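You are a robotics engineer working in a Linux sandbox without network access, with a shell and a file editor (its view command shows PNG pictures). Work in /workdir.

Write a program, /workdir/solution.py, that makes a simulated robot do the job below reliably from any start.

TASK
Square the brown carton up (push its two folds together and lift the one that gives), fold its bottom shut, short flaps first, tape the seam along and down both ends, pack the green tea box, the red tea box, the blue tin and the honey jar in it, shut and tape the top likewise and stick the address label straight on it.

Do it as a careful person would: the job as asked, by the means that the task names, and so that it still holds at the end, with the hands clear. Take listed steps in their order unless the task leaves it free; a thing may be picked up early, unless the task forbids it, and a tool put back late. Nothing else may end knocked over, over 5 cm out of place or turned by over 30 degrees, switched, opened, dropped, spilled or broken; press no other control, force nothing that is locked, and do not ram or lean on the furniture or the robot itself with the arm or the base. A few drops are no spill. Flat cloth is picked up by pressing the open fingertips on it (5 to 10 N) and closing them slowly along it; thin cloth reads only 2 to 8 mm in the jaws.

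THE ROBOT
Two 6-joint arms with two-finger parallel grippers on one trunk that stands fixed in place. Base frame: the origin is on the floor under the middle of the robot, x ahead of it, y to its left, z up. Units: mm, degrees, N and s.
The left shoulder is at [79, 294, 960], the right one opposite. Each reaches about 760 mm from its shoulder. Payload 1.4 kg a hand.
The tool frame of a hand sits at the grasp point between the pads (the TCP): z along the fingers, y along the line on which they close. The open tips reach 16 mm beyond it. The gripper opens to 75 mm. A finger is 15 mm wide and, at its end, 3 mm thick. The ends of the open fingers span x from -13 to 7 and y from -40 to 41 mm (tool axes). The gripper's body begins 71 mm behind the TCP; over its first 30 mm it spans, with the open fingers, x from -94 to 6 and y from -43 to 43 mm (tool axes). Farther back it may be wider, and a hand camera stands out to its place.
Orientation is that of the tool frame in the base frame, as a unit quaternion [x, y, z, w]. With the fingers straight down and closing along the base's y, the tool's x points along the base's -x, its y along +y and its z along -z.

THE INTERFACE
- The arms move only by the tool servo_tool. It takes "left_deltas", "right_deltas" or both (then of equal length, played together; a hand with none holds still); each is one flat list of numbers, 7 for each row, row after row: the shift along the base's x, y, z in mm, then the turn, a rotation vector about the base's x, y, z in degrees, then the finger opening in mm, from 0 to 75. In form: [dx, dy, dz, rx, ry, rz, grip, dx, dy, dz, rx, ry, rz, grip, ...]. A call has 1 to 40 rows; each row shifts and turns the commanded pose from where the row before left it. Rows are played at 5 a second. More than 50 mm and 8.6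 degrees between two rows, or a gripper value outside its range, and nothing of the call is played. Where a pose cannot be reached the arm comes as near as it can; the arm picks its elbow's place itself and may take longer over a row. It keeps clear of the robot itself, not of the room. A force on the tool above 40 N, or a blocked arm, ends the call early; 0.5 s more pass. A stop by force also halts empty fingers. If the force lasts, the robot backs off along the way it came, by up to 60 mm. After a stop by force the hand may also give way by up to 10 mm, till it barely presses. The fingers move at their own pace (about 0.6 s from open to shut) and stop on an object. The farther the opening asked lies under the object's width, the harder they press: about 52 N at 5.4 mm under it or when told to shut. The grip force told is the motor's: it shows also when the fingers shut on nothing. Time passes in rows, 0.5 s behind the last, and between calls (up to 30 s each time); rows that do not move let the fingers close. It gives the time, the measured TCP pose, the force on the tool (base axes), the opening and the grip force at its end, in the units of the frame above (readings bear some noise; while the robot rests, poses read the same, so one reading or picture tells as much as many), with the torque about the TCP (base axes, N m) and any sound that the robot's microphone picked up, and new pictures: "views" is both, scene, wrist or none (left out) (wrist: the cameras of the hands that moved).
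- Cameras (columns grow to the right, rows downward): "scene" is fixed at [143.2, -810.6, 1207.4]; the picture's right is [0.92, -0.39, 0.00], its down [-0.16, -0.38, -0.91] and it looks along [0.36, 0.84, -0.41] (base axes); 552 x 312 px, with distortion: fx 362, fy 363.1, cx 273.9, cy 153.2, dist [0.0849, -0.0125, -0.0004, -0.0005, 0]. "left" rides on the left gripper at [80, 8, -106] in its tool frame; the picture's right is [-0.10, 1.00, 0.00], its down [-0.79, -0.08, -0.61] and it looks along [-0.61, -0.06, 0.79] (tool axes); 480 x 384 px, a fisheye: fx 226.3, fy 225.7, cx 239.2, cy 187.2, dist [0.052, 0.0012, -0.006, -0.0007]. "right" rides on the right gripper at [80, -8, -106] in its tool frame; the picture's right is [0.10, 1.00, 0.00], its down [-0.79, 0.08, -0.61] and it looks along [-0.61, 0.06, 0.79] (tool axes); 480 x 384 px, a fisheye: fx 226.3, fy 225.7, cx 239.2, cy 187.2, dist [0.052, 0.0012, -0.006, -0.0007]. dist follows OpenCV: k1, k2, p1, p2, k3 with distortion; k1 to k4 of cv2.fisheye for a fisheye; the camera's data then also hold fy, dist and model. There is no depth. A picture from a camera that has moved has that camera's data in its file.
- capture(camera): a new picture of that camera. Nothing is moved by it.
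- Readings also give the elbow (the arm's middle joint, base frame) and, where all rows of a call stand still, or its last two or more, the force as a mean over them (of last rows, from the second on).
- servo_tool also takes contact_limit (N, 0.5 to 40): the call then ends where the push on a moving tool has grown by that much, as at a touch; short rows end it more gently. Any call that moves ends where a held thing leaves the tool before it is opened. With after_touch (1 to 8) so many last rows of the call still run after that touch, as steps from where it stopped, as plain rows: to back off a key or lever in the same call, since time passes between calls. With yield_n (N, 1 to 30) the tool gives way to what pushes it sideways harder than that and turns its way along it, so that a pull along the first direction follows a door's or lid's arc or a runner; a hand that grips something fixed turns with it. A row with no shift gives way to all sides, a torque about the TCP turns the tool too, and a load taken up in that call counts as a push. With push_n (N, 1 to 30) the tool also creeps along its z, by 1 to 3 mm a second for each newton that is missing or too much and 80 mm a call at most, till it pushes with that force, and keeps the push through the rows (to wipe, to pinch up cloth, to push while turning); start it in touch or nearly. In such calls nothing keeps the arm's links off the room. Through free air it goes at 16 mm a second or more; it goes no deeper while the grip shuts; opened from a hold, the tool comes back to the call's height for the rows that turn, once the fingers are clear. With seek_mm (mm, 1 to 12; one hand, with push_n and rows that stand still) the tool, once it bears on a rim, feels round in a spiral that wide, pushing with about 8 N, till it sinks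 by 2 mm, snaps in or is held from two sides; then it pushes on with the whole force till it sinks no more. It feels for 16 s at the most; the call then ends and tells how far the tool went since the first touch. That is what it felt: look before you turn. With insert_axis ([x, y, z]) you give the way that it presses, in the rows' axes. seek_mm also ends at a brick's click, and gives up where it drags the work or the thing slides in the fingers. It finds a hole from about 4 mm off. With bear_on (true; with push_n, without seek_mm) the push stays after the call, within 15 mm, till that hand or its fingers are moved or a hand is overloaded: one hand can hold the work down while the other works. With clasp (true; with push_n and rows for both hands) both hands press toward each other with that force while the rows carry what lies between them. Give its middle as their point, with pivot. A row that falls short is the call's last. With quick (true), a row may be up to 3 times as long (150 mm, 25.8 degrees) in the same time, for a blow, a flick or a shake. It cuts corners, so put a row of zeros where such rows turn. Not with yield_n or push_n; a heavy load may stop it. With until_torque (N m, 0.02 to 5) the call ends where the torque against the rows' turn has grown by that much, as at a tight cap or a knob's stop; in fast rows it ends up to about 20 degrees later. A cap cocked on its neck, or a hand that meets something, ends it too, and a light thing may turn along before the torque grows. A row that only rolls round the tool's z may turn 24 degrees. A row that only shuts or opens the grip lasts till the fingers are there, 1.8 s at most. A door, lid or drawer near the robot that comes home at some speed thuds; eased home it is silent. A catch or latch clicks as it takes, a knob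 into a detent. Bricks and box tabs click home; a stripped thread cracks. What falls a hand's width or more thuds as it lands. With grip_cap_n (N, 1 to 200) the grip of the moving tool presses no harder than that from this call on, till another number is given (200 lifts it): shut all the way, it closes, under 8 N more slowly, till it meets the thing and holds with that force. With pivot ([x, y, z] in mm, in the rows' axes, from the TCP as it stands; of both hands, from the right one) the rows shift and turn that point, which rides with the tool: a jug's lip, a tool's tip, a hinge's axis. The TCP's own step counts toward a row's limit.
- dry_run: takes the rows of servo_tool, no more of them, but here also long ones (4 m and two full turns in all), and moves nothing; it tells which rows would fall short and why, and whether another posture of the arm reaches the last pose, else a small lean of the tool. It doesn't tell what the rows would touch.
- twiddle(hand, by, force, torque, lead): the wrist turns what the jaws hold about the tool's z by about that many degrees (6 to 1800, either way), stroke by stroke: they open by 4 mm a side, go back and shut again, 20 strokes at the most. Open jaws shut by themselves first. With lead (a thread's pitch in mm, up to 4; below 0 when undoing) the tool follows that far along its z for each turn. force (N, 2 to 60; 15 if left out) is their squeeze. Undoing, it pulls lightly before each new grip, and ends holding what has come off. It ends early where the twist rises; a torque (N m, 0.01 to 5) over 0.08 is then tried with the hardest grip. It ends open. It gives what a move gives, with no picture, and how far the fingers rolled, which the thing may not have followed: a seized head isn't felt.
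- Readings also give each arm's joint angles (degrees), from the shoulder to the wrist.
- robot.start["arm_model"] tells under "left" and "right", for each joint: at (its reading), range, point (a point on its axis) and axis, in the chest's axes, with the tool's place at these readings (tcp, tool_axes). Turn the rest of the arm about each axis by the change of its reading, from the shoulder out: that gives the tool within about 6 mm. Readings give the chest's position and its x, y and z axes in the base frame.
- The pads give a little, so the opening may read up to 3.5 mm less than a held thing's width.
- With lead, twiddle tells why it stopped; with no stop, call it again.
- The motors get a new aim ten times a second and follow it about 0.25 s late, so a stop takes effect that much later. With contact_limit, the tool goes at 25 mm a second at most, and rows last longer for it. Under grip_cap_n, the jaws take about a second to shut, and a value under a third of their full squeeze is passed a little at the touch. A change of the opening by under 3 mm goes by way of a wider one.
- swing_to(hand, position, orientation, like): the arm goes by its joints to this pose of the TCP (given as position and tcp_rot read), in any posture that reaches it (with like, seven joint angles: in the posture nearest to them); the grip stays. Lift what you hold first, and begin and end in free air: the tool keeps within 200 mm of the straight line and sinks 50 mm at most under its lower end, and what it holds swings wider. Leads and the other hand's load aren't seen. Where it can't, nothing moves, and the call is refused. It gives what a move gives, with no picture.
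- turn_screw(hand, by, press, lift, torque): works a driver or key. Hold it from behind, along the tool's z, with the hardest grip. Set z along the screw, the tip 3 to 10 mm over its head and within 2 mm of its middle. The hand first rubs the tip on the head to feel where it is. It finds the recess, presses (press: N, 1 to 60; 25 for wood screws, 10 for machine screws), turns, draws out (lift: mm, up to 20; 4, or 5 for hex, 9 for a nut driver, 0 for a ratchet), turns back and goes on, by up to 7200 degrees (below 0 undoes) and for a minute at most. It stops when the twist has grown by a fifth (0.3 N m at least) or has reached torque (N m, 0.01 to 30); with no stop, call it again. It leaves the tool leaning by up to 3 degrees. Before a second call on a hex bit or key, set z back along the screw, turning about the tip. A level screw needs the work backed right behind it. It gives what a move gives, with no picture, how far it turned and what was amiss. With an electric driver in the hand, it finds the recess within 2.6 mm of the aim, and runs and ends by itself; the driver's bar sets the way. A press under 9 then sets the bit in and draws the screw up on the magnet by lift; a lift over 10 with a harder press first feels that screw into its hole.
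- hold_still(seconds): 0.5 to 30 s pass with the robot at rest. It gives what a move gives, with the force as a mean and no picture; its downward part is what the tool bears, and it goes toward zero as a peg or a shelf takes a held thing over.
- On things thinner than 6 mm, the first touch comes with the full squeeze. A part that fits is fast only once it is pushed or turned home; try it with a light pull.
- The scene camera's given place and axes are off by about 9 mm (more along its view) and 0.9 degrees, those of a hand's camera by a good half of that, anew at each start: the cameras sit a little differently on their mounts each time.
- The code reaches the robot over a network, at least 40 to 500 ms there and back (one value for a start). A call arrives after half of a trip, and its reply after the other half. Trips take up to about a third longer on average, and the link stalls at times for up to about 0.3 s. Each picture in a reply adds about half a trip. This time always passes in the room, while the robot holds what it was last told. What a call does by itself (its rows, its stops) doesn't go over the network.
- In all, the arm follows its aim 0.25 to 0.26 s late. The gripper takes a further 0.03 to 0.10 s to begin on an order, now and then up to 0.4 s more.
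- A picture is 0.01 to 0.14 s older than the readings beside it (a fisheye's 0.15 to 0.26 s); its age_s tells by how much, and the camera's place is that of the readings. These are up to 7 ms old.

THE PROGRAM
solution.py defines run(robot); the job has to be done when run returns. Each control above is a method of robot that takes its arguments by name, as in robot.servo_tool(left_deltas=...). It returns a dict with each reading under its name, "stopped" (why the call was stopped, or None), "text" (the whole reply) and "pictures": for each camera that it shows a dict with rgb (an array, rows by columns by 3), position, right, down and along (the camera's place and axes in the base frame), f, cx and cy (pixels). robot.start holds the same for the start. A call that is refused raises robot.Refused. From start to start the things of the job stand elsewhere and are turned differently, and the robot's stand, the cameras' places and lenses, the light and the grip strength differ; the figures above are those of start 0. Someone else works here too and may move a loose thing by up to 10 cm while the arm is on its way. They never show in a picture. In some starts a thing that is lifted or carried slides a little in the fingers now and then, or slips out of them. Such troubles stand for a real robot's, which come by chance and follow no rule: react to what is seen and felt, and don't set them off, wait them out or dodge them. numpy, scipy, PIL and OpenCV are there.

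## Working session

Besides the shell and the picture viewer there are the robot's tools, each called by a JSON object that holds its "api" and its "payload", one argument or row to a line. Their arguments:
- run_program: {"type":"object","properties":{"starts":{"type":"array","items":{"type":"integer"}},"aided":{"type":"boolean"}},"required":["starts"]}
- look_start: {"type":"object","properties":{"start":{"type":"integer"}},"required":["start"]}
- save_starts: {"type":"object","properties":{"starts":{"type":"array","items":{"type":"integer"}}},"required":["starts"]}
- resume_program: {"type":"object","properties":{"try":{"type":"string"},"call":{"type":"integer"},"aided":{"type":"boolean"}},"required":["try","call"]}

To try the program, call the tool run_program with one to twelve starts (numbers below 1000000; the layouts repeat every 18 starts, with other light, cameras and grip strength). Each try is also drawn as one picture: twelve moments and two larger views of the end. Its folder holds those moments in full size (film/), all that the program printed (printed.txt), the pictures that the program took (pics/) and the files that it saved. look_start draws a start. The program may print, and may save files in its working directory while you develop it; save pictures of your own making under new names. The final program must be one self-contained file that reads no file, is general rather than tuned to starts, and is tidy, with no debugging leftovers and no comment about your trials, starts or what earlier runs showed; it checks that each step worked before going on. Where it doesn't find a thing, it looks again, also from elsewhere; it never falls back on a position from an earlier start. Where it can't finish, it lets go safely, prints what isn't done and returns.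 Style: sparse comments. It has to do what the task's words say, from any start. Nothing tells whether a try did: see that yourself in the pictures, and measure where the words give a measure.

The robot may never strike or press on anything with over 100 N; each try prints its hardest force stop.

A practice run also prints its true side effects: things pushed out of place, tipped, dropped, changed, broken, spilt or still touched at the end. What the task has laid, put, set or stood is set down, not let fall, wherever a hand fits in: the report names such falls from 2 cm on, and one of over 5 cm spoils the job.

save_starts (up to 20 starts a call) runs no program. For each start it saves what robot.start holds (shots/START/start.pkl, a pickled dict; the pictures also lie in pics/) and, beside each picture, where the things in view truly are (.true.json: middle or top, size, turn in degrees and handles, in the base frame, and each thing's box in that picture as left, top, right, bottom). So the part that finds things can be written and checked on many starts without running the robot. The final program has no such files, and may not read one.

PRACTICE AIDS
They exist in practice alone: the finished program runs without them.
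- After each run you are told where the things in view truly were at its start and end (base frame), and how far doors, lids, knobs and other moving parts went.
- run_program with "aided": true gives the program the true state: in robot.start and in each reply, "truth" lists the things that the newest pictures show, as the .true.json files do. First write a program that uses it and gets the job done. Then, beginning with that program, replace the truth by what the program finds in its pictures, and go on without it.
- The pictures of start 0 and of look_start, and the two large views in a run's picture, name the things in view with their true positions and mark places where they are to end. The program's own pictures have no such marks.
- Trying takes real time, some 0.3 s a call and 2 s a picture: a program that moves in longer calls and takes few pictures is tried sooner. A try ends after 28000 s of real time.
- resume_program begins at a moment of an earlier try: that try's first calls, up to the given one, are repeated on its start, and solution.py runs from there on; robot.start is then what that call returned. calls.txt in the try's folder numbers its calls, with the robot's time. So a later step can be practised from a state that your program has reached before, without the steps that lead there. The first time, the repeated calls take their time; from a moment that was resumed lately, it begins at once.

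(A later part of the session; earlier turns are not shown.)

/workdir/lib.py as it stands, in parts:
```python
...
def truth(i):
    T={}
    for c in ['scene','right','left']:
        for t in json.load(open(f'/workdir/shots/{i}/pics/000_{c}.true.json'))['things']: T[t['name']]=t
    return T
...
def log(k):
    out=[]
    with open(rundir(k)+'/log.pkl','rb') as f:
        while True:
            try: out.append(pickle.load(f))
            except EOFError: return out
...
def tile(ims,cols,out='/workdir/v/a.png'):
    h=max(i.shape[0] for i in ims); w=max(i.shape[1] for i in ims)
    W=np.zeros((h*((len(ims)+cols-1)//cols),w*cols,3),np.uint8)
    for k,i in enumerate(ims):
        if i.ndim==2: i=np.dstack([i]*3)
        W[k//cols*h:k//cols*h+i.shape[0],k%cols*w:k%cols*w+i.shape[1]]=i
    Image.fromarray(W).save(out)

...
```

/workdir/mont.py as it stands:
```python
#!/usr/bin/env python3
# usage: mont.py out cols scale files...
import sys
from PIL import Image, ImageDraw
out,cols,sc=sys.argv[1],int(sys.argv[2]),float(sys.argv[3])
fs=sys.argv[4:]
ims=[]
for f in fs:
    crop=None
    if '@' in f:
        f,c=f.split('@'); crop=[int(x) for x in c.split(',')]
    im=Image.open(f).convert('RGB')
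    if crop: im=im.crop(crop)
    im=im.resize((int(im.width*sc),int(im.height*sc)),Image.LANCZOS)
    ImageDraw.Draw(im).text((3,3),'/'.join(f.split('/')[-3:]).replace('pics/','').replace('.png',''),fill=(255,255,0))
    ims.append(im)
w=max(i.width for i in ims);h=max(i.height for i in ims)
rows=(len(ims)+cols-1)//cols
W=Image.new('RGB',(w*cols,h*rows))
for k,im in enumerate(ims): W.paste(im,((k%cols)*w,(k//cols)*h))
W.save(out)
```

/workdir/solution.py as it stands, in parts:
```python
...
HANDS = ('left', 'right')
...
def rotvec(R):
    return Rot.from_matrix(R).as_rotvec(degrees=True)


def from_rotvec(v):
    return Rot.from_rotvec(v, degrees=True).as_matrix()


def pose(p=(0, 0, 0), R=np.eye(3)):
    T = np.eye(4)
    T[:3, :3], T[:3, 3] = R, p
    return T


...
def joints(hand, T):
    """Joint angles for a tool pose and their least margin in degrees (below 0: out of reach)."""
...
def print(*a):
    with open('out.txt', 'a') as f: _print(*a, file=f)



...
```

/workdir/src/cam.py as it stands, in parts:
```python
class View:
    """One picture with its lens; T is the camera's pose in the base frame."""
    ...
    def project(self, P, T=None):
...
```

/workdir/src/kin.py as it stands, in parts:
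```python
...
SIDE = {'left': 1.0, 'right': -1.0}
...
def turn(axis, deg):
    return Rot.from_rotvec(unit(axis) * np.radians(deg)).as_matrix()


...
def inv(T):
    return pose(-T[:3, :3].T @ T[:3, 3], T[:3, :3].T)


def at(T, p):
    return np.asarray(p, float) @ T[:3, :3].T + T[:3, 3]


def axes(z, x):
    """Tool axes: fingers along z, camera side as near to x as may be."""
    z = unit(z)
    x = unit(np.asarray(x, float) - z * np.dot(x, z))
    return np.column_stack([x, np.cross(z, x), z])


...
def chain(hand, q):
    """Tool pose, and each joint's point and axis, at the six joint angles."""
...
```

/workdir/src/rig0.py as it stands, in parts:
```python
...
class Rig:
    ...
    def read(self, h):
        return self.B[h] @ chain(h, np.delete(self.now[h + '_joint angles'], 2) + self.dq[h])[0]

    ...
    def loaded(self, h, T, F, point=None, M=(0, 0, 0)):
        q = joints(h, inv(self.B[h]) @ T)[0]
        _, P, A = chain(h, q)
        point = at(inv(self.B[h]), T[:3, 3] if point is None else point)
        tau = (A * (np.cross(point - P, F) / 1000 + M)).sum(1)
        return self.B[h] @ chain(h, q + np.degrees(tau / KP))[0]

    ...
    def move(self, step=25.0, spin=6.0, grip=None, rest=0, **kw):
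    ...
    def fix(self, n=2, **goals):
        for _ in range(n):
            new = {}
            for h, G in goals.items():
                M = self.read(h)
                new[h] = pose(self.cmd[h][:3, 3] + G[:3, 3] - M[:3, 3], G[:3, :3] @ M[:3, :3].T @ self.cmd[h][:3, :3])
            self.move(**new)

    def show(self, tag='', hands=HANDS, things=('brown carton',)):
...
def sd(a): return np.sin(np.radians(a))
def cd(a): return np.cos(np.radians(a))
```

```bash
cd /workdir && cat exp/e2.py; python -c "
from lib import *
np.set_printoptions(precision=2)
for st in (10,1,14):
  L=log((6,st))
  for h in HANDS:
    E=[];S=[];Q=[]
    for a,b in zip(L[:-1],L[1:]):
        A,B=a['cmd'][h],b['cmd'][h]
        if np.allclose(A,B): continue
        M=pose(A[:3,3]+.9*(B[:3,3]-A[:3,3]),from_rotvec(.9*rotvec(B[:3,:3]@A[:3,:3].T))@A[:3,:3])
        qc=joints(h,B)[0]; qm=joints(h,pose(b[h+'_position'],Rot.from_quat(b[h+'_tcp_rot']).as_matrix()))[0]
        E.append(qm-qc);S.append(np.tanh((qc-joints(h,M)[0])/.1));Q.append(qc)
    E=np.array(E);S=np.array(S)
    out=[]
    for j in range(6):
        A=np.c_[S[:,j],np.ones(len(S))]; c=np.linalg.lstsq(A,E[:,j],rcond=None)[0]; out.append([*c,np.std(E[:,j]-A@c)])
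    out=np.array(out)
    print(st,h,len(E),'fric',out[:,0],'bias',out[:,1],'res',out[:,2])
"; sed -n 1,30p runs/006_start10/solution.py | head -5; grep -n "def read" -A3 runs/006_start10/solution.py
```

```text
def jpath(g, h, T):
    q0, q1 = joints(h, g.cmd[h])[0], joints(h, T)[0]
    n = max(1, int(np.abs(q1 - q0).max() / 12))
    return [chain(h, q0 + (q1 - q0) * (i + 1) / n)[0] for i in range(n)]

def run(robot):
    t0=time.time()
    g = Rig(robot)
    c = g.truth['brown carton']
    C = pose([c['centre'][0], c['centre'][1], 740], turn(Z, c['yaw']))   # x = u (right), y = v (away)
    mid = at(C, [75, 0, 0])
    rng = np.random.default_rng(1)
    park = {h: pose([300, 480 * SIDE[h], 980], DOWN) for h in HANDS}
    g.move(**park)
    for h in HANDS:
        k = 0
        while k < 16:
            q = rng.uniform([-30, -10, 40, -20, 40, -110], [80, 70, 130, 82, 140, 110])
            T = chain(h, q)[0]
            cam = at(T, [80, 0, -106]); d = mid - cam
            look = T[:3, :3] @ unit([-0.15, 0, 1])
            if T[2, 3] < 860 or cam[2] < 930 or T[0, 3] > mid[0] + 120 or T[0,3] < 260 or cam[0] < 200 or np.linalg.norm(d) > 430 or unit(d) @ look < 0.94 or unit(d)[2] > -0.7: continue
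            k += 1
            g.move(**{h: jpath(g, h, T)}, step=45, spin=8, rest=2, views='wrist'); g.show('', [h], [])
        g.move(**{h: jpath(g, h, park[h])}, step=45, spin=8)
    print(time.time()-t0)
10 left 18 fric [-0.13 -0.43 -0.44 -0.25 -0.2  -0.18] bias [ 0.12 -0.06  0.12 -0.03  0.08  0.08] res [0.17 0.34 0.69 0.54 0.19 0.24]
10 right 18 fric [-0.22 -0.27 -0.27 -0.32 -0.29 -0.33] bias [-0.07  0.37 -0.36  0.15  0.12 -0.18] res [0.16 0.44 0.46 0.27 0.16 0.26]
1 left 18 fric [-0.11 -0.14 -0.21 -0.14 -0.19 -0.06] bias [ 0.01  0.16 -0.17  0.09  0.03  0.03] res [0.15 0.41 0.41 0.4  0.24 0.32]
1 right 18 fric [-0.14 -0.21 -0.18 -0.18 -0.24 -0.23] bias [ 0.06 -0.05  0.36 -0.22  0.12  0.13] res [0.09 0.24 0.35 0.28 0.2  0.2 ]
14 left 18 fric [-0.15 -0.27 -0.21 -0.31 -0.1   0.03] bias [-0.01  0.31 -0.2   0.12 -0.   -0.03] res [0.11 0.4  0.36 0.45 0.28 0.24]
14 right 19 fric [-0.19 -0.33 -0.25 -0.1  -0.23 -0.24] bias [-0.03 -0.14  0.21 -0.11 -0.04  0.15] res [0.15 0.31 0.49 0.4  0.29 0.2 ]
import numpy as np
import cv2
from scipy.spatial.transform import Rotation as Rot

HANDS = ('left', 'right')
174:    def read(self, h):
175-        return pose(self.now[h + '_position'], Rot.from_quat(self.now[h + '_tcp_rot']).as_matrix())
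176-
177-    def force(self, h):
```

```bash
cd /workdir && cat > exp/e1.py <<'EOF'

def run(robot):
    g = Rig(robot, 10)
    def frame():
        c = g.truth['brown carton']
        return pose([c['centre'][0], c['centre'][1], 740], turn(Z, c['yaw']))   # x = u (right), y = v (away)
    C = frame()
    def P(p, R, tip): return C @ pose(p, R) @ pose(-np.array(tip, float))
    RL = axes([0, sd(50), -cd(50)], -X); tl = [-3, 0, 16]
    RR = turn(Z, -15) @ axes([-sd(35), 0, -cd(35)], -Y); tr = [-3, -39, 16]
    def tp(): print('    tips', at(inv(frame()), at(g.read('left'), tl)), at(inv(frame()), at(g.read('right'), tr)))
    g.move(left=P([22, -140, 60], RL, tl), right=P([285, -40, 60], RR, tr), grip=dict(left=0, right=75)); g.show()
    g.move(left=P([22, -135, 9], RL, tl), right=P([272, -40, 3], RR, tr), step=10); 
    g.fix(left=P([22, -135, 9], RL, tl)); g.show(); tp()
    g.move(left=pose(C[:3,:3]@[0,12,0])@g.cmd['left'], step=3); g.show(); tp()
    g.move(left=pose(C[:3,:3]@[0,6,-8])@g.cmd['left'], step=3); g.show(); tp()
    g.move(left=g.loaded('left', g.read('left'), [0,0,-8], at(g.read('left'), tl)), step=5, views='both'); g.show(); tp()
    C = frame()
    g.move(right=P([268, -40, -1], RR, tr), step=5); g.show(); tp()
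    for a in range(0, 24, 3):
        g.move(right=P([90+150*cd(a), -40, 150*sd(a)], RR, tr), step=5); g.show(a); tp()
    g.move(left=g.cmd['left'], right=g.cmd['right'], views='both'); g.show()
EOF
./mk exp/e1.py
```

```text
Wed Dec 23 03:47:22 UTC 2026
```

{"api": "run_program", "payload": {
  "starts": [10],
  "aided": true
}}

```text
start 10: the program ran to its end; ended at 27 s after 17 calls; force stops 0; side effects: none; picture: runs/013_start10/film.png
truly, at the start (base frame, mm): brown carton middle [362.0, -166.0, 742.0], turned -84.0 degrees; green tea box middle [391.0, 185.0, 760.0], turned -161.0 degrees; brown carton inside top [318.0, -170.0, 818.0], turned -84.0 degrees; red tea box middle [238.0, 136.0, 760.0], turned 26.0 degrees; blue tin middle [400.0, 80.0, 760.0], turned 10.0 degrees; honey jar middle [506.0, 158.0, 760.0], turned -4.0 degrees; address label middle [484.0, 60.0, 815.0], turned -90.0 degrees; brown carton left bottom flap middle [274.0, -140.0, 748.0], turned to 0.0 degrees (shut 90.0, open 0.0); brown carton left wall middle [359.0, -131.0, 748.0], turned to 2.0 degrees (shut 90.0, open 0.0); brown carton front bottom flap middle [274.0, -175.0, 742.0], turned to 0.0 degrees (shut 90.0, open 0.0); label feeder middle [510.0, 60.0, 777.0], turned -90.0 degrees; brown carton left top flap middle [443.0, -122.0, 748.0], turned to 0.0 degrees (shut 90.0, open 0.0); brown carton front top flap middle [451.0, -156.0, 742.0], turned to 0.0 degrees (shut 90.0, open 0.0); brown carton back bottom flap middle [290.0, -324.0, 751.0], turned to 0.0 degrees (shut 90.0, open 0.0); brown carton back wall middle [378.0, -315.0, 751.0], turned to 178.0 degrees (shut 90.0, open 0.0); brown carton right bottom flap middle [298.0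, -359.0, 744.0], turned to -0.0 degrees (shut 90.0, open 0.0)
truly, at the end (base frame, mm): green tea box middle [391.0, 185.0, 760.0], turned -161.0 degrees; brown carton inside top [320.0, -152.0, 818.0], turned -85.0 degrees; red tea box middle [238.0, 136.0, 760.0], turned 26.0 degrees; blue tin middle [400.0, 80.0, 760.0], turned 10.0 degrees; honey jar middle [506.0, 158.0, 760.0], turned -4.0 degrees; address label middle [484.0, 60.0, 815.0], turned -90.0 degrees; brown carton left bottom flap middle [277.0, -121.0, 748.0], turned to 0.0 degrees (shut 90.0, open 0.0); brown carton front bottom flap middle [275.0, -156.0, 742.0], turned to 0.0 degrees (shut 90.0, open 0.0); brown carton right wall middle [379.0, -334.0, 744.0], turned to 2.0 degrees (shut 90.0, open 0.0); brown carton right bottom flap middle [294.0, -340.0, 744.0], turned to -0.0 degrees (shut 90.0, open 0.0); brown carton back wall middle [376.0, -298.0, 751.0], turned to 178.0 degrees (shut 90.0, open 0.0); brown carton back bottom flap middle [287.0, -305.0, 751.0], turned to 0.0 degrees (shut 90.0, open 0.0); brown carton left wall middle [361.0, -114.0, 748.0], turned to 2.0 degrees (shut 90.0, open 0.0); brown carton right top flap middle [463.0, -327.0, 744.0], turned to -0.0 degrees (shut 90.0, open 0.0); brown carton back top flap middle [464.0, -291.0, 751.0], turned to 0.0 degrees (shut 90.0, open 0.0); brown carton left top flap middle [446.0, -107.0, 748.0], turned to 0.0 degrees (shut 90.0, open 0.0)
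truly, parts that move: brown carton left bottom flap turns from 90 (shut) to 0 (open) degrees: 0 at the start, 0 to 0 on the way, 0 at the end; brown carton left wall turns from 90 (shut) to 0 (open) degrees: 2 at the start, 2 to 2 on the way, 2 at the end; brown carton front bottom flap turns from 90 (shut) to 0 (open) degrees: 0 at the start, 0 to 0 on the way, 0 at the end; brown carton left top flap turns from 90 (shut) to 0 (open) degrees: 0 at the start, 0 to 0 on the way, 0 at the end; brown carton front top flap turns from 90 (shut) to 0 (open) degrees: 0 at the start, 0 to 0 on the way, 0 at the end; brown carton back bottom flap turns from 90 (shut) to 0 (open) degrees: 0 at the start, 0 to 0 on the way, 0 at the end; brown carton back wall turns from 90 (shut) to 0 (open) degrees: 178 at the start, 178 to 178 on the way, 178 at the end; brown carton right bottom flap turns from 90 (shut) to 0 (open) degrees: -0 at the start, -0 to -0 on the way, -0 at the end
```

```bash
cd /workdir && ./last; cat pv; ./pv 3 1 '*.png'
```

```text
runs/013_start10 03:48:49
   !! l [ 88.  85.  14.  82. 138.   8.] -20
   #1 ["left hand out of reach, approached as far as the arm can: row 12 (row 12: the arm would meet the robot's body; short by 6.0 mm and 1.0 degrees)"]
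#1 t3 | l [ 238 -112 860] e[0 0 0] F[-0 6 -0] o0 | r [ 325 -341 876] e[0 0 0] F[-3 2 -0] o75 | ton [362, -166, 742] y-84.0 t0 lw2
   !! l [ 87.  91.  14.  76. 138.   7.] -19
   #2 ['left hand out of reach, approached as far as the arm can: row 3 (row 3: the arm would meet the other arm; short by 5.0 mm and 1.0 degrees)']
   !! l [ 87.  91.  14.  76. 138.   7.] -19
   #3 ['left hand out of reach, approached as far as the arm can: row 1 (row 1: the arm would meet the other arm; short by 21.0 mm and 4.0 degrees)']
   !! l [ 87.  91.  14.  76. 138.   7.] -19
   #4 ['left hand out of reach, approached as far as the arm can: row 1 (row 1: the arm would meet the other arm; short by 22.0 mm and 4.0 degrees)']
#4 t6 | l [ 235 -127 841] e[0 0 0] F[0 3 0] o0 | r [ 332 -358 856] e[0 0 0] F[0 1 0] o75 | ton [362, -166, 742] y-84.0 t0 lw2
    tips [ -51.4 -111.4   89.1] [214.7 -52.7  83.9]
#5 t8 | l [ 246 -127 842] e[-0 -1 1] F[ 0 -5 -0] o0 | r [ 332 -358 856] e[0 0 0] F[-2 0 -1] o75 | ton [362, -166, 742] y-84.0 t0 lw2
    tips [ -50.5 -100.1   89.8] [214.7 -52.7  83.9]
#6 t9 | l [ 252 -128 833] e[-1 -3 0] F[ 0 -6 -0] o0 | r [ 332 -358 856] e[0 0 0] F[-2 1 -0] o75 | ton [362, -166, 742] y-84.0 t0 lw2
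    tips [-48.3 -94.7  81.2] [214.7 -52.7  83.9]
   #7 ["left hand out of reach, approached as far as the arm can: row 6 (row 6: the arm would meet the robot's body; short by 4.0 mm and 1.0 degrees)"]
#7 t11 | l [ 247 -129 815] e[0 0 0] F[-1 3 0] o0 | r [ 333 -358 857] e[ 1 -0 0] F[-2 2 1] o75 | ton [362, -166, 742] y-84.0 t0 lw2
    tips [-48.4 -99.6  62.6] [215.  -52.1  84.2]
#8 t16 | l [ 247 -129 815] e[0 0 0] F[-0 2 0] o0 | r [ 354 -414 776] e[ 3 -1 1] F[-3 2 2] o75 | ton [362, -166, 742] y-84.0 t0 lw2
    tips [-48.4 -99.6  62.6] [268.9 -36.7   0.2]
#9 t18 0 | l [ 247 -129 815] e[0 0 0] F[-0 1 0] o0 | r [ 355 -397 775] e[ 7 -11 -0] F[ 3 -4 -0] o75 | ton [363, -159, 742] y-84.0 t0 lw2
    tips [ -41.6 -101.3   62.6] [259.9 -35.8   0.3]
#10 t19 3 | l [ 247 -128 814] e[-0 0 -1] F[0 3 1] o0 | r [ 351 -390 778] e[ 3 -4 -6] F[ 2 -1 -2] o75 | ton [364, -151, 742] y-85.0 t0 lw2
    tips [ -32.2 -103.8   61.9] [260.3 -35.9   2.5]
#11 t20 6 | l [ 247 -129 815] e[ 0 -0 -0] F[0 2 0] o0 | r [ 349 -390 786] e[ 2 -5 -5] F[ 1 -0 -1] o75 | ton [364, -149, 742] y-85.0 t0 lw2
    tips [ -29.7 -103.9   62.2] [261.7 -37.9  10.9]
#12 t21 9 | l [ 247 -129 815] e[ 0 -0 -0] F[0 2 0] o0 | r [ 348 -387 794] e[ 1 -3 -4] F[-0 0 -0] o75 | ton [364, -149, 742] y-85.0 t0 lw2
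    tips [ -29.7 -103.9   62.2] [259.  -39.3  19.1]
#13 t22 12 | l [ 247 -129 815] e[ 0 -0 -0] F[ 1 1 -1] o0 | r [ 349 -386 802] e[ 2 -4 -4] F[-3 2 0] o75 | ton [364, -149, 742] y-85.0 t0 lw2
    tips [ -29.7 -103.9   62.2] [258.1 -37.7  26.8]
#14 t23 15 | l [ 247 -129 815] e[ 0 -0 -0] F[0 3 0] o0 | r [ 348 -386 809] e[ 1 -5 -5] F[ 2 -1 0] o75 | ton [364, -149, 742] y-85.0 t0 lw2
    tips [ -29.7 -103.9   62.2] [257.4 -38.7  34. ]
#15 t24 18 | l [ 247 -129 815] e[ 0 -0 -0] F[-1 3 1] o0 | r [ 348 -383 817] e[ 1 -5 -5] F[-1 0 -0] o75 | ton [364, -149, 742] y-85.0 t0 lw2
    tips [ -29.7 -103.9   62.2] [254.8 -39.   41.3]
#16 t26 21 | l [ 247 -129 815] e[ 0 -0 -0] F[-0 2 -1] o0 | r [ 348 -381 825] e[ 2 -5 -5] F[ 1 -1 -1] o75 | ton [364, -149, 742] y-85.0 t0 lw2
    tips [ -29.7 -103.9   62.2] [252.9 -38.3  49.2]
#17 t26 | l [ 247 -129 815] e[ 0 -0 -0] F[0 3 1] o0 | r [ 348 -381 825] e[ 2 -5 -5] F[-1 -1 -0] o75 lw2
#!/bin/bash
# pv cols scale glob... : montage of the last run's pictures
cd /workdir; d=${D:-$(ls -d runs/* | tail -1)}; c=$1; s=$2; shift; shift; fs=""
for p in "$@"; do for f in $d/pics/${p%%@*}.png; do if [[ $p == *@* ]]; then fs="$fs $f@${p##*@}"; else fs="$fs $f"; fi; done; done
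./mont.py v/a.png $c $s $fsTraceback (most recent call last):
  File "/workdir/./mont.py", line 12, in <module>
    im=Image.open(f).convert('RGB')
       ~~~~~~~~~~^^^
    fp = builtins.open(filename, "rb")
FileNotFoundError: [Errno 2] No such file or directory: 'runs/013_start10/pics/*.png.png'
```

View /workdir/v/a.png

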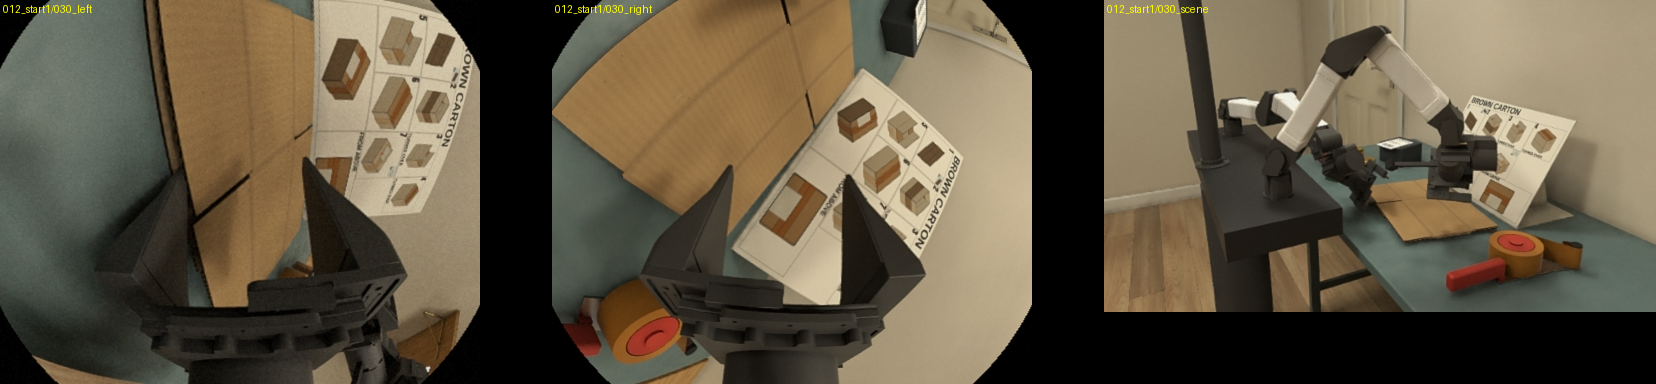

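```bash
cd /workdir && cat > exp/e3.py <<'EOF'

CAM = {h: pose([80, 8*SIDE[h], -106], axes([-.61, -.06*SIDE[h], .79], [-.1*SIDE[h], 1, 0])) for h in HANDS}
def eye(g, h, pos, target):
    best = None
    for roll in range(0, 360, 15):
        for off in (0, 15):
            R = axes(np.array(target, float) - pos, X + .01*Y) @ turn(Z, roll) @ turn(X, -off)
            T = pose(pos, R) @ inv(CAM[h])
            low = at(T, [[0,40,16],[0,-40,16],[-94,43,-71],[-94,-43,-71],[-94,43,-110],[-94,-43,-110]])[:,2].min()
            m = min(g.q(h, T)[1], 15) - np.abs(g.q(h,T)[0]-g.q(h,g.cmd[h])[0]).max()/30 - max(0, 815-low)
            if best is None or m > best[0]: best = (m, T)
    print('eye', round(best[0]))
    return best[1] if best[0] > -5 else None

def jpath(g, h, T):
    q0, q1 = g.q(h, g.cmd[h])[0], g.q(h, T)[0]
    n = max(1, int(np.abs(q1 - q0).max() / 12))
    return [g.B[h] @ chain(h, g.dq[h] + q0 + (q1 - q0) * (i + 1) / n)[0] for i in range(n)]
EOF
cat exp/e3.py >> src/rig0.py
cat > exp/e3.py <<'EOF'

def run(robot):
    g = Rig(robot, 10)
    h = 'right'
    g.move(right=jpath(g, h, eye(g, h, [300,-600,1000], [370,-616,760])), step=45, spin=8, rest=2, views='wrist')
    t = g.truth['red tape gun']; print(t)
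    G = pose(t['centre'], turn(Z, t['yaw']))
    for p, q in [([60,0,190],[90,0,0]), ([30,100,170],[110,0,0]), ([30,-100,170],[110,0,0]), ([120,110,150],[110,0,0]), ([130,-110,150],[110,0,0]), ([170,40,170],[110,0,0]), ([-100,90,170],[-50,0,0]), ([-100,-110,170],[-50,0,0])]:
        T = eye(g, h, at(G, p), at(G, q))
        if T is not None:
            g.move(right=[pose([0,0,40])@g.cmd[h]]+[pose([0,0,40])@A for A in jpath(g, h, T)]+[T], step=45, spin=8, rest=2, views='wrist')
    print([k for k in g.truth])
EOF
./mk exp/e3.py
```

```text
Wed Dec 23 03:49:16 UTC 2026
```

{"api": "run_program", "payload": {
  "starts": [10],
  "aided": true
}}

```text
start 10: the program ran to its end; ended at 34 s after 8 calls; force stops 0; side effects: none; picture: runs/014_start10/film.png
truly, at the start (base frame, mm): brown carton middle [362.0, -166.0, 742.0], turned -84.0 degrees; green tea box middle [391.0, 185.0, 760.0], turned -161.0 degrees; brown carton inside top [318.0, -170.0, 818.0], turned -84.0 degrees; red tea box middle [238.0, 136.0, 760.0], turned 26.0 degrees; blue tin middle [400.0, 80.0, 760.0], turned 10.0 degrees; honey jar middle [506.0, 158.0, 760.0], turned -4.0 degrees; address label middle [484.0, 60.0, 815.0], turned -90.0 degrees; brown carton left bottom flap middle [274.0, -140.0, 748.0], turned to 0.0 degrees (shut 90.0, open 0.0); brown carton left wall middle [359.0, -131.0, 748.0], turned to 2.0 degrees (shut 90.0, open 0.0); brown carton front bottom flap middle [274.0, -175.0, 742.0], turned to 0.0 degrees (shut 90.0, open 0.0); label feeder middle [510.0, 60.0, 777.0], turned -90.0 degrees; brown carton left top flap middle [443.0, -122.0, 748.0], turned to 0.0 degrees (shut 90.0, open 0.0); brown carton front top flap middle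 [451.0, -156.0, 742.0], turned to 0.0 degrees (shut 90.0, open 0.0); brown carton back bottom flap middle [290.0, -324.0, 751.0], turned to 0.0 degrees (shut 90.0, open 0.0); brown carton back wall middle [378.0, -315.0, 751.0], turned to 178.0 degrees (shut 90.0, open 0.0); brown carton right bottom flap middle [298.0, -359.0, 744.0], turned to -0.0 degrees (shut 90.0, open 0.0)
truly, at the end (base frame, mm): brown carton middle [362.0, -166.0, 742.0], turned -84.0 degrees; green tea box middle [391.0, 185.0, 760.0], turned -161.0 degrees; brown carton inside top [318.0, -170.0, 818.0], turned -84.0 degrees; red tea box middle [238.0, 136.0, 760.0], turned 26.0 degrees; blue tin middle [400.0, 80.0, 760.0], turned 10.0 degrees; honey jar middle [506.0, 158.0, 760.0], turned -4.0 degrees; address label middle [484.0, 60.0, 815.0], turned -90.0 degrees; red tape gun middle [368.0, -616.0, 769.0], turned 10.0 degrees; label feeder middle [510.0, 60.0, 777.0], turned -90.0 degrees; brown carton right bottom flap middle [298.0, -359.0, 744.0], turned to -0.0 degrees (shut 90.0, open 0.0); brown carton right wall middle [382.0, -350.0, 744.0], turned to 2.0 degrees (shut 90.0, open 0.0); brown carton back bottom flap middle [290.0, -324.0, 751.0], turned to 0.0 degrees (shut 90.0, open 0.0); brown carton left wall middle [359.0, -131.0, 748.0], turned to 2.0 degrees (shut 90.0, open 0.0); brown carton left bottom flap middle [274.0, -140.0, 748.0], turned to 0.0 degrees (shut 90.0, open 0.0); brown carton back wall middle [378.0, -315.0, 751.0], turned to 178.0 degrees (shut 90.0, open 0.0); brown carton right top flap middle [467.0, -341.0, 744.0], turned to -0.0 degrees (shut 90.0, open 0.0)
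truly, parts that move: brown carton left bottom flap turns from 90 (shut) to 0 (open) degrees: 0 at the start, 0 to 0 on the way, 0 at the end; brown carton left wall turns from 90 (shut) to 0 (open) degrees: 2 at the start, 2 to 2 on the way, 2 at the end; brown carton front bottom flap turns from 90 (shut) to 0 (open) degrees: 0 at the start, 0 to 0 on the way, 0 at the end; brown carton left top flap turns from 90 (shut) to 0 (open) degrees: 0 at the start, 0 to 0 on the way, 0 at the end; brown carton front top flap turns from 90 (shut) to 0 (open) degrees: 0 at the start, 0 to 0 on the way, 0 at the end; brown carton back bottom flap turns from 90 (shut) to 0 (open) degrees: 0 at the start, 0 to 0 on the way, 0 at the end; brown carton back wall turns from 90 (shut) to 0 (open) degrees: 178 at the start, 178 to 178 on the way, 178 at the end; brown carton right bottom flap turns from 90 (shut) to 0 (open) degrees: -0 at the start, -0 to -0 on the way, -0 at the end
```

```bash
cd /workdir && ./last; ./pv 3 1 '0*[1-9]_right'
```

```text
runs/014_start10 03:50:57
eye 12
{'name': 'red tape gun', 'centre': [368.0, -616.0, 769.0], 'size': [307.0, 125.0, 58.0], 'yaw': 10.0, 'tilt': 0, 'foot_top_z': [740.0, 798.0], 'handles': [[279.0, -649.0, 769.0]], 'n': 1}
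eye 13
eye 13
eye 10
eye 10
eye -34
eye 14
eye 12
eye 2
['brown carton', 'green tea box', 'inside', 'red tea box', 'blue tin', 'honey jar', 'address label', 'left bottom flap', 'left wall', 'front bottom flap', 'label feeder', 'left top flap', 'front top flap', 'back bottom flap', 'back wall', 'right bottom flap', 
```

View /workdir/v/a.png

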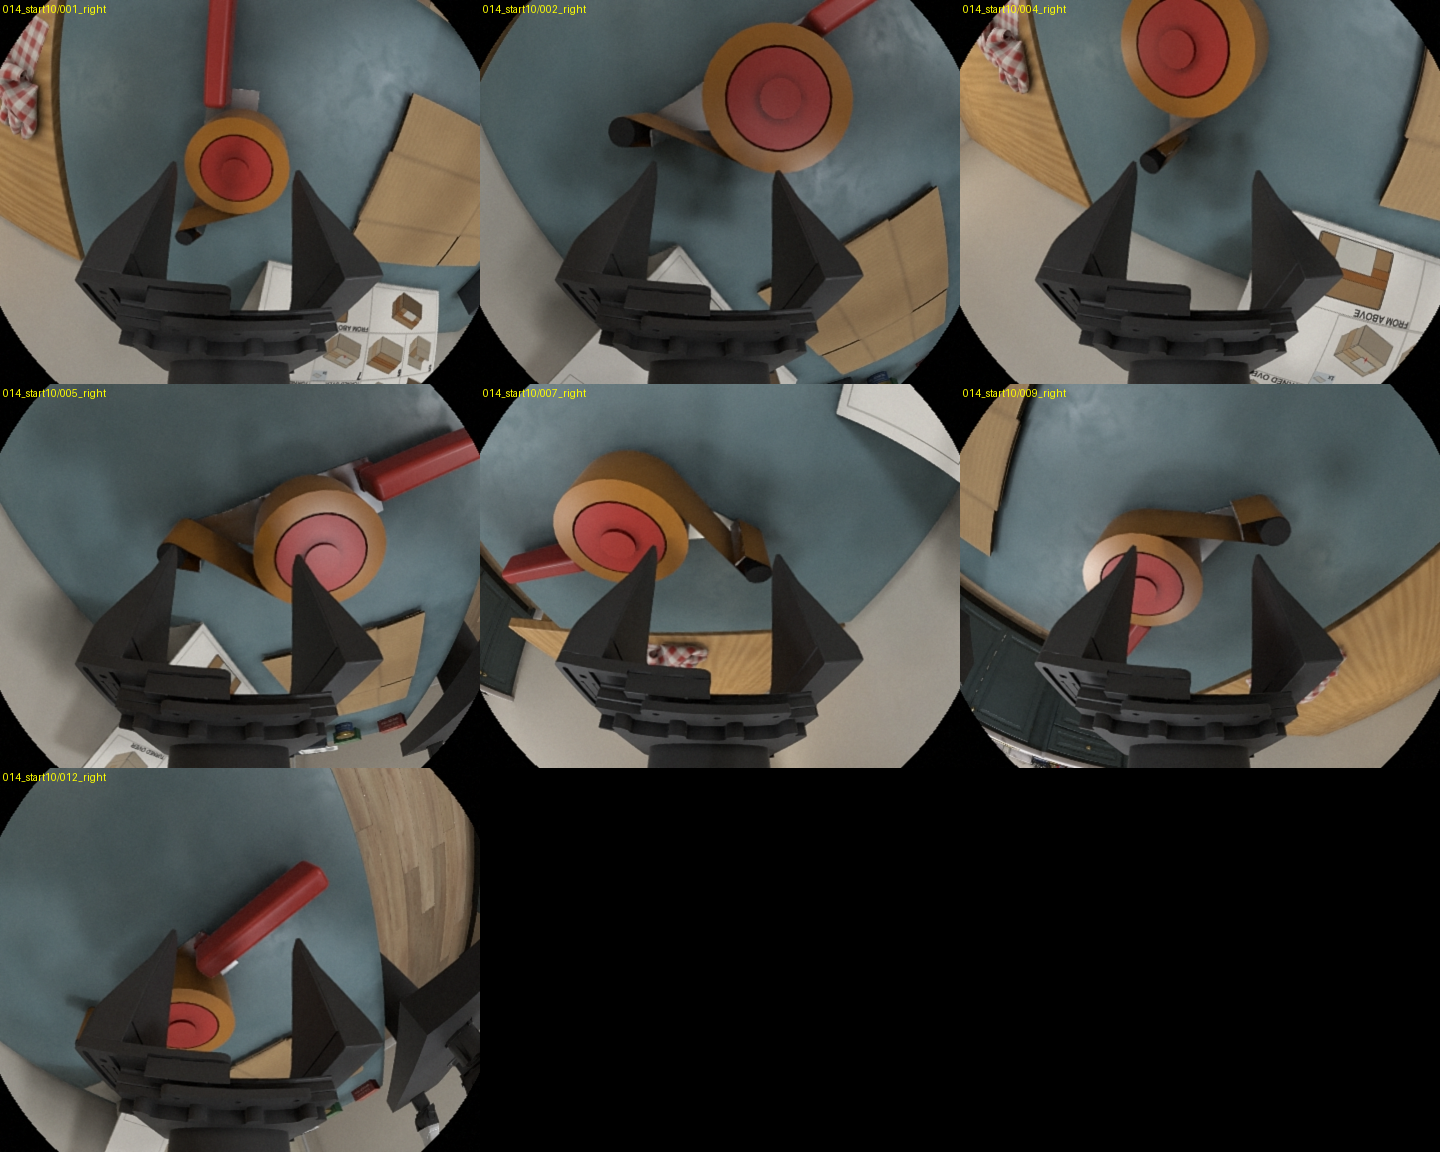

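```bash
cd /workdir && cat cal2.py | head -70; cat >> lib.py <<'EOF'

CAM = {h: pose([80, 8*SIDE[h], -106], axes([-.61, -.06*SIDE[h], .79], [-.1*SIDE[h], 1, 0])) for h in HANDS}
EOF
python -c "
import pickle
c=pickle.load(open('cal.pkl','rb')); print(c[10,'right'])"; ./mont.py v/a.png 2 4 runs/014_start10/pics/002_right.png@110,70,290,200 runs/014_start10/pics/005_right.png@140,100,320,230 runs/014_start10/pics/007_right.png@150,90,330,220 runs/014_start10/pics/009_right.png@180,80,360,210
```

```text
from cal1 import *
np.set_printoptions(precision=2)
d0=np.array([127,122,-111,-107.7,261,257.6,36.8,43.])
P0,N0,K=outline(d0)
G={'dq':[2]*6,'mount':[4]*3+[.5]*3,'sag':[.5]*6,'lash':[.5]*6,'dir':[.5]*6,'base':[5]*3+[1]*3,'gain':[2]*6,'lens':[2,3,3],'s2':[1]*12}
def build(st,h):
    L=log((6,st)); Tt=truth(st)
    for e in L: Tt.update({t['name']:t for t in e['truth']})
    C=flat_truth(Tt); D=[]
    for e0,e in zip(L,L[1:]):
        if h in e['pictures']:
            v=View(e['pictures'][h]); q=np.delete(e[h+'_joint angles'],2); v.f0=v.f; v.c0=v.c
            D.append((v,q,inv(chain(h,q)[0])@v.told,torque(h,q),np.sign(q-np.delete(e0[h+'_joint angles'],2))))
    return C,D
def fit(h,C,D,groups,ms=None,p0=None):
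    sig=np.concatenate([G[g] for g in groups])
    def un(x):
        p={g:np.zeros(len(G[g])) for g in G};k=0
        for g in groups: p[g]=x[k:k+len(G[g])];k+=len(G[g])
        return p
    def cam(p,dd):
        v,q,mt,tq,dr=dd
        v.f=v.f0*(1+p['lens'][0]/100); v.c=v.c0+p['lens'][1:]
        B=pose([60,300*SIDE[h],900]); a=np.radians(q-[20,30,80,50,90,0])
        return B@pose(p['base'][:3],from_rotvec(p['base'][3:]))@inv(B)@chain(h,q+p['dq']+p['sag']*tq+p['lash']*np.tanh(tq/.05)+p['dir']*dr+p['gain']*a+p['s2'][:6]*a*a+p['s2'][6:]*a**3)[0]@mt@pose(p['mount'][:3],from_rotvec(p['mount'][3:]))
    P=at(C,P0); x=np.zeros(len(sig)) if p0 is None else np.concatenate([p0[g] for g in groups])
    def res(x):
        p=un(x)
        return np.concatenate([((dd[0].project(P,cam(p,dd))-m)*n).sum(1)[g] for dd,(m,n,g) in zip(D,ms)]+[x/sig])
    for reach in ((25,20,10,5,3) if ms is None else (0,)):
        if reach:
            ms=[]
            for dd in D:
                dd[0].T=cam(un(x),dd); ms.append(measure(dd[0],P,N0@C[:3,:3].T,K,reach))
        x=least_squares(res,x,loss='soft_l1',f_scale=max(.7,reach/5),max_nfev=6).x
    r=res(x)[:-len(x)]
    return un(x),ms,r

if __name__=='__main__':
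  out={}
  for st in (10,1,14):
    for h in HANDS:
      C,D=build(st,h); G['lash']=[.1]*6; G['dir']=[.1]*6; p,ms,r=fit(h,C,D,['dq','mount','base','lash','dir'])
      out[st,h]=p
      s0=start(st); q=np.delete(s0[h+'_joint angles'],2); B=pose([60,300*SIDE[h],900])
      T=B@pose(p['base'][:3],from_rotvec(p['base'][3:]))@inv(B)@chain(h,q+p['dq'])[0]
      print(st,h,np.abs(r).mean().round(2),'start err',T[:3,3]-s0[h+'_position'],*[f'{k}{p[k].round(1)}' for k in ('dq','mount','base')])
  pickle.dump(out,open('cal.pkl','wb'))
{'dq': array([ 0.01055872,  0.63221839, -0.46441877, -0.28175714,  0.03968742,
        0.91090884]), 'mount': array([ 1.71251924, -1.67636524,  1.58510387, -0.16643939,  0.32944867,
        0.42782247]), 'sag': array([0., 0., 0., 0., 0., 0.]), 'lash': array([ 4.65699621e-21,  1.44078403e-03, -1.10213835e-03,  1.38738531e-01,
        6.41112124e-02, -1.98234000e-21]), 'dir': array([-0.14514465,  0.0327071 ,  0.0216773 , -0.02078356, -0.05192379,
       -0.01026173]), 'base': array([-2.62490608, -0.76932793, -2.68477323,  0.07633147, -0.64319306,
        0.0027844 ]), 'gain': array([0., 0., 0., 0., 0., 0.]), 'lens': array([0., 0., 0.]), 's2': array([0., 0., 0., 0., 0., 0., 0., 0., 0., 0., 0., 0.])}
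```

View /workdir/v/a.png

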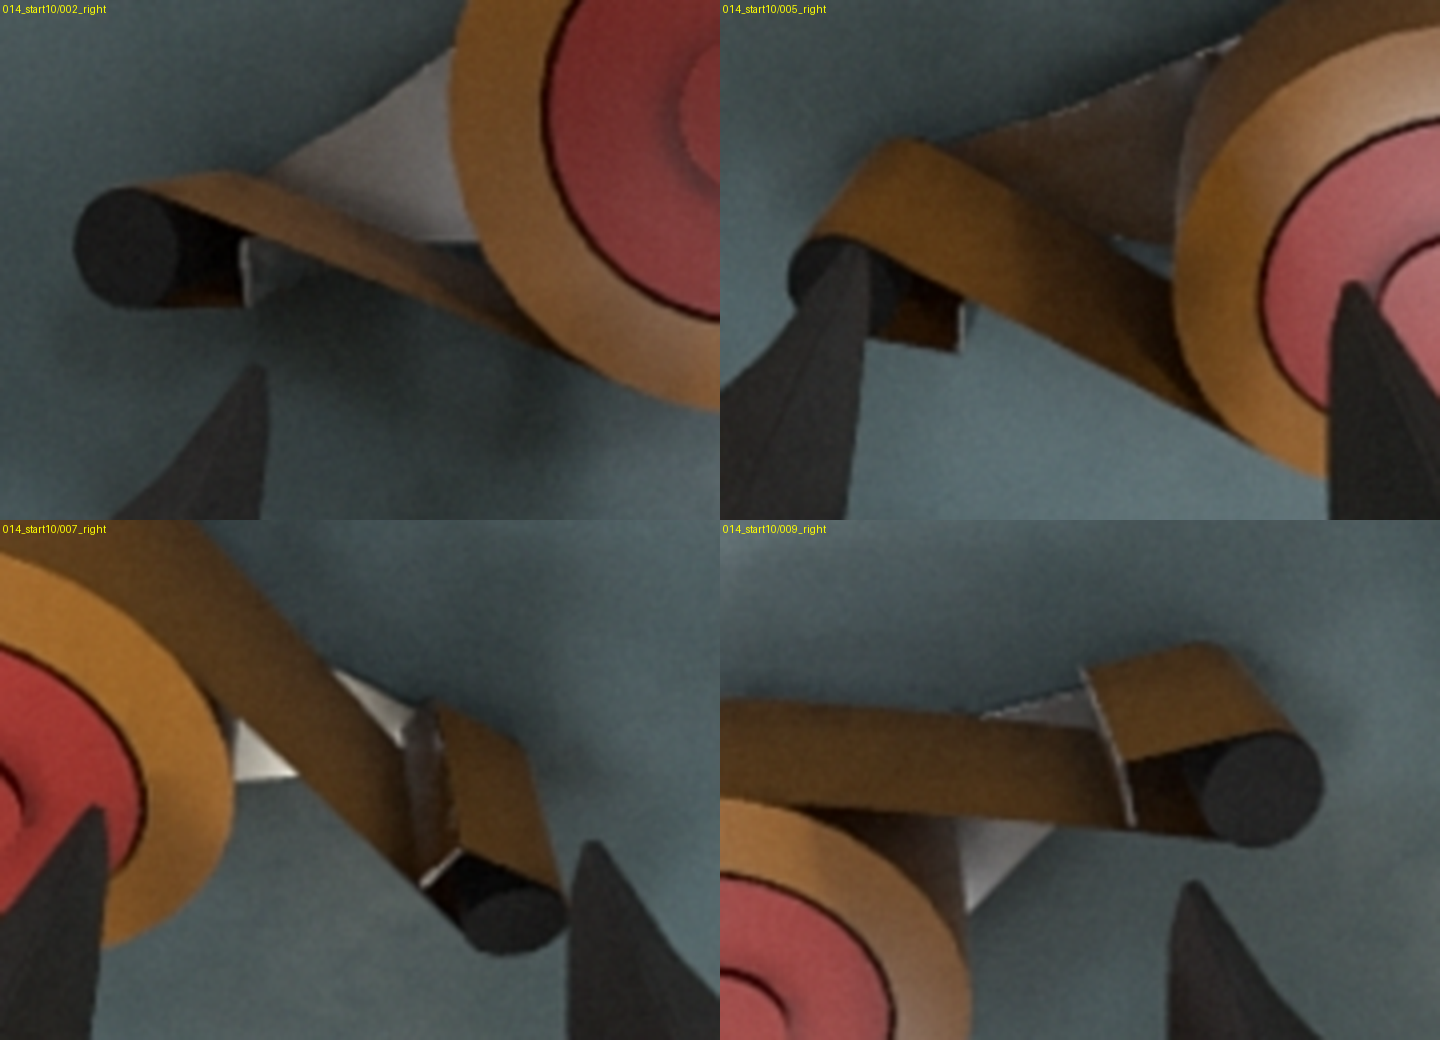

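```bash
cd /workdir && cat >> lib.py <<'EOF'
def calview(st,h,e):
    p=pickle.load(open('/workdir/cal.pkl','rb'))[st,h]
    v=View(e['pictures'][h]); q=np.delete(e[h+'_joint angles'],2); B=pose([60,300*SIDE[h],900])
    v.tool=B@pose(p['base'][:3],from_rotvec(p['base'][3:]))@inv(B)@chain(h,q+p['dq'])[0]
    v.T=v.tool@inv(chain(h,q)[0])@v.told@pose(p['mount'][:3],from_rotvec(p['mount'][3:]))
    return v
def plan(v,F,x0,x1,y0,y1,res=.5,grid=20):
    xs=np.arange(x0,x1,res); ys=np.arange(y1,y0,-res)
    P=np.stack(list(np.meshgrid(xs,ys))+[np.zeros((len(ys),len(xs)))],-1)
    m=v.project(at(F,P)).astype(np.float32)
    im=cv2.remap(v.rgb,m[...,0],m[...,1],cv2.INTER_CUBIC)
    if grid:
        for x in range(int(np.ceil(x0/grid))*grid,x1,grid):
            cv2.putText(im,str(x),(int((x-x0)/res)-8,10),0,.35,(255,255,0))
            for y in range(int(np.ceil(y0/grid))*grid,y1,grid):
                cv2.circle(im,(int((x-x0)/res),int((y1-y)/res)),1,(0,255,0),-1)
                cv2.putText(im,str(y),(0,int((y1-y)/res)+3),0,.35,(255,255,0))
    return im
EOF
python -c "
from lib import *
L=log(14); G=pose([368,-616,740],turn(Z,10))
V=[calview(10,'right',e) for e in L[1:] if 'right' in e['pictures']]
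tile([plan(V[i],G@pose([0,0,z]),-170,170,-80,80,.45) for i,z in [(1,53),(2,53),(3,53),(4,53),(5,53),(0,46),(6,46),(7,46)]],2)
"
```

```text
(no output)
```

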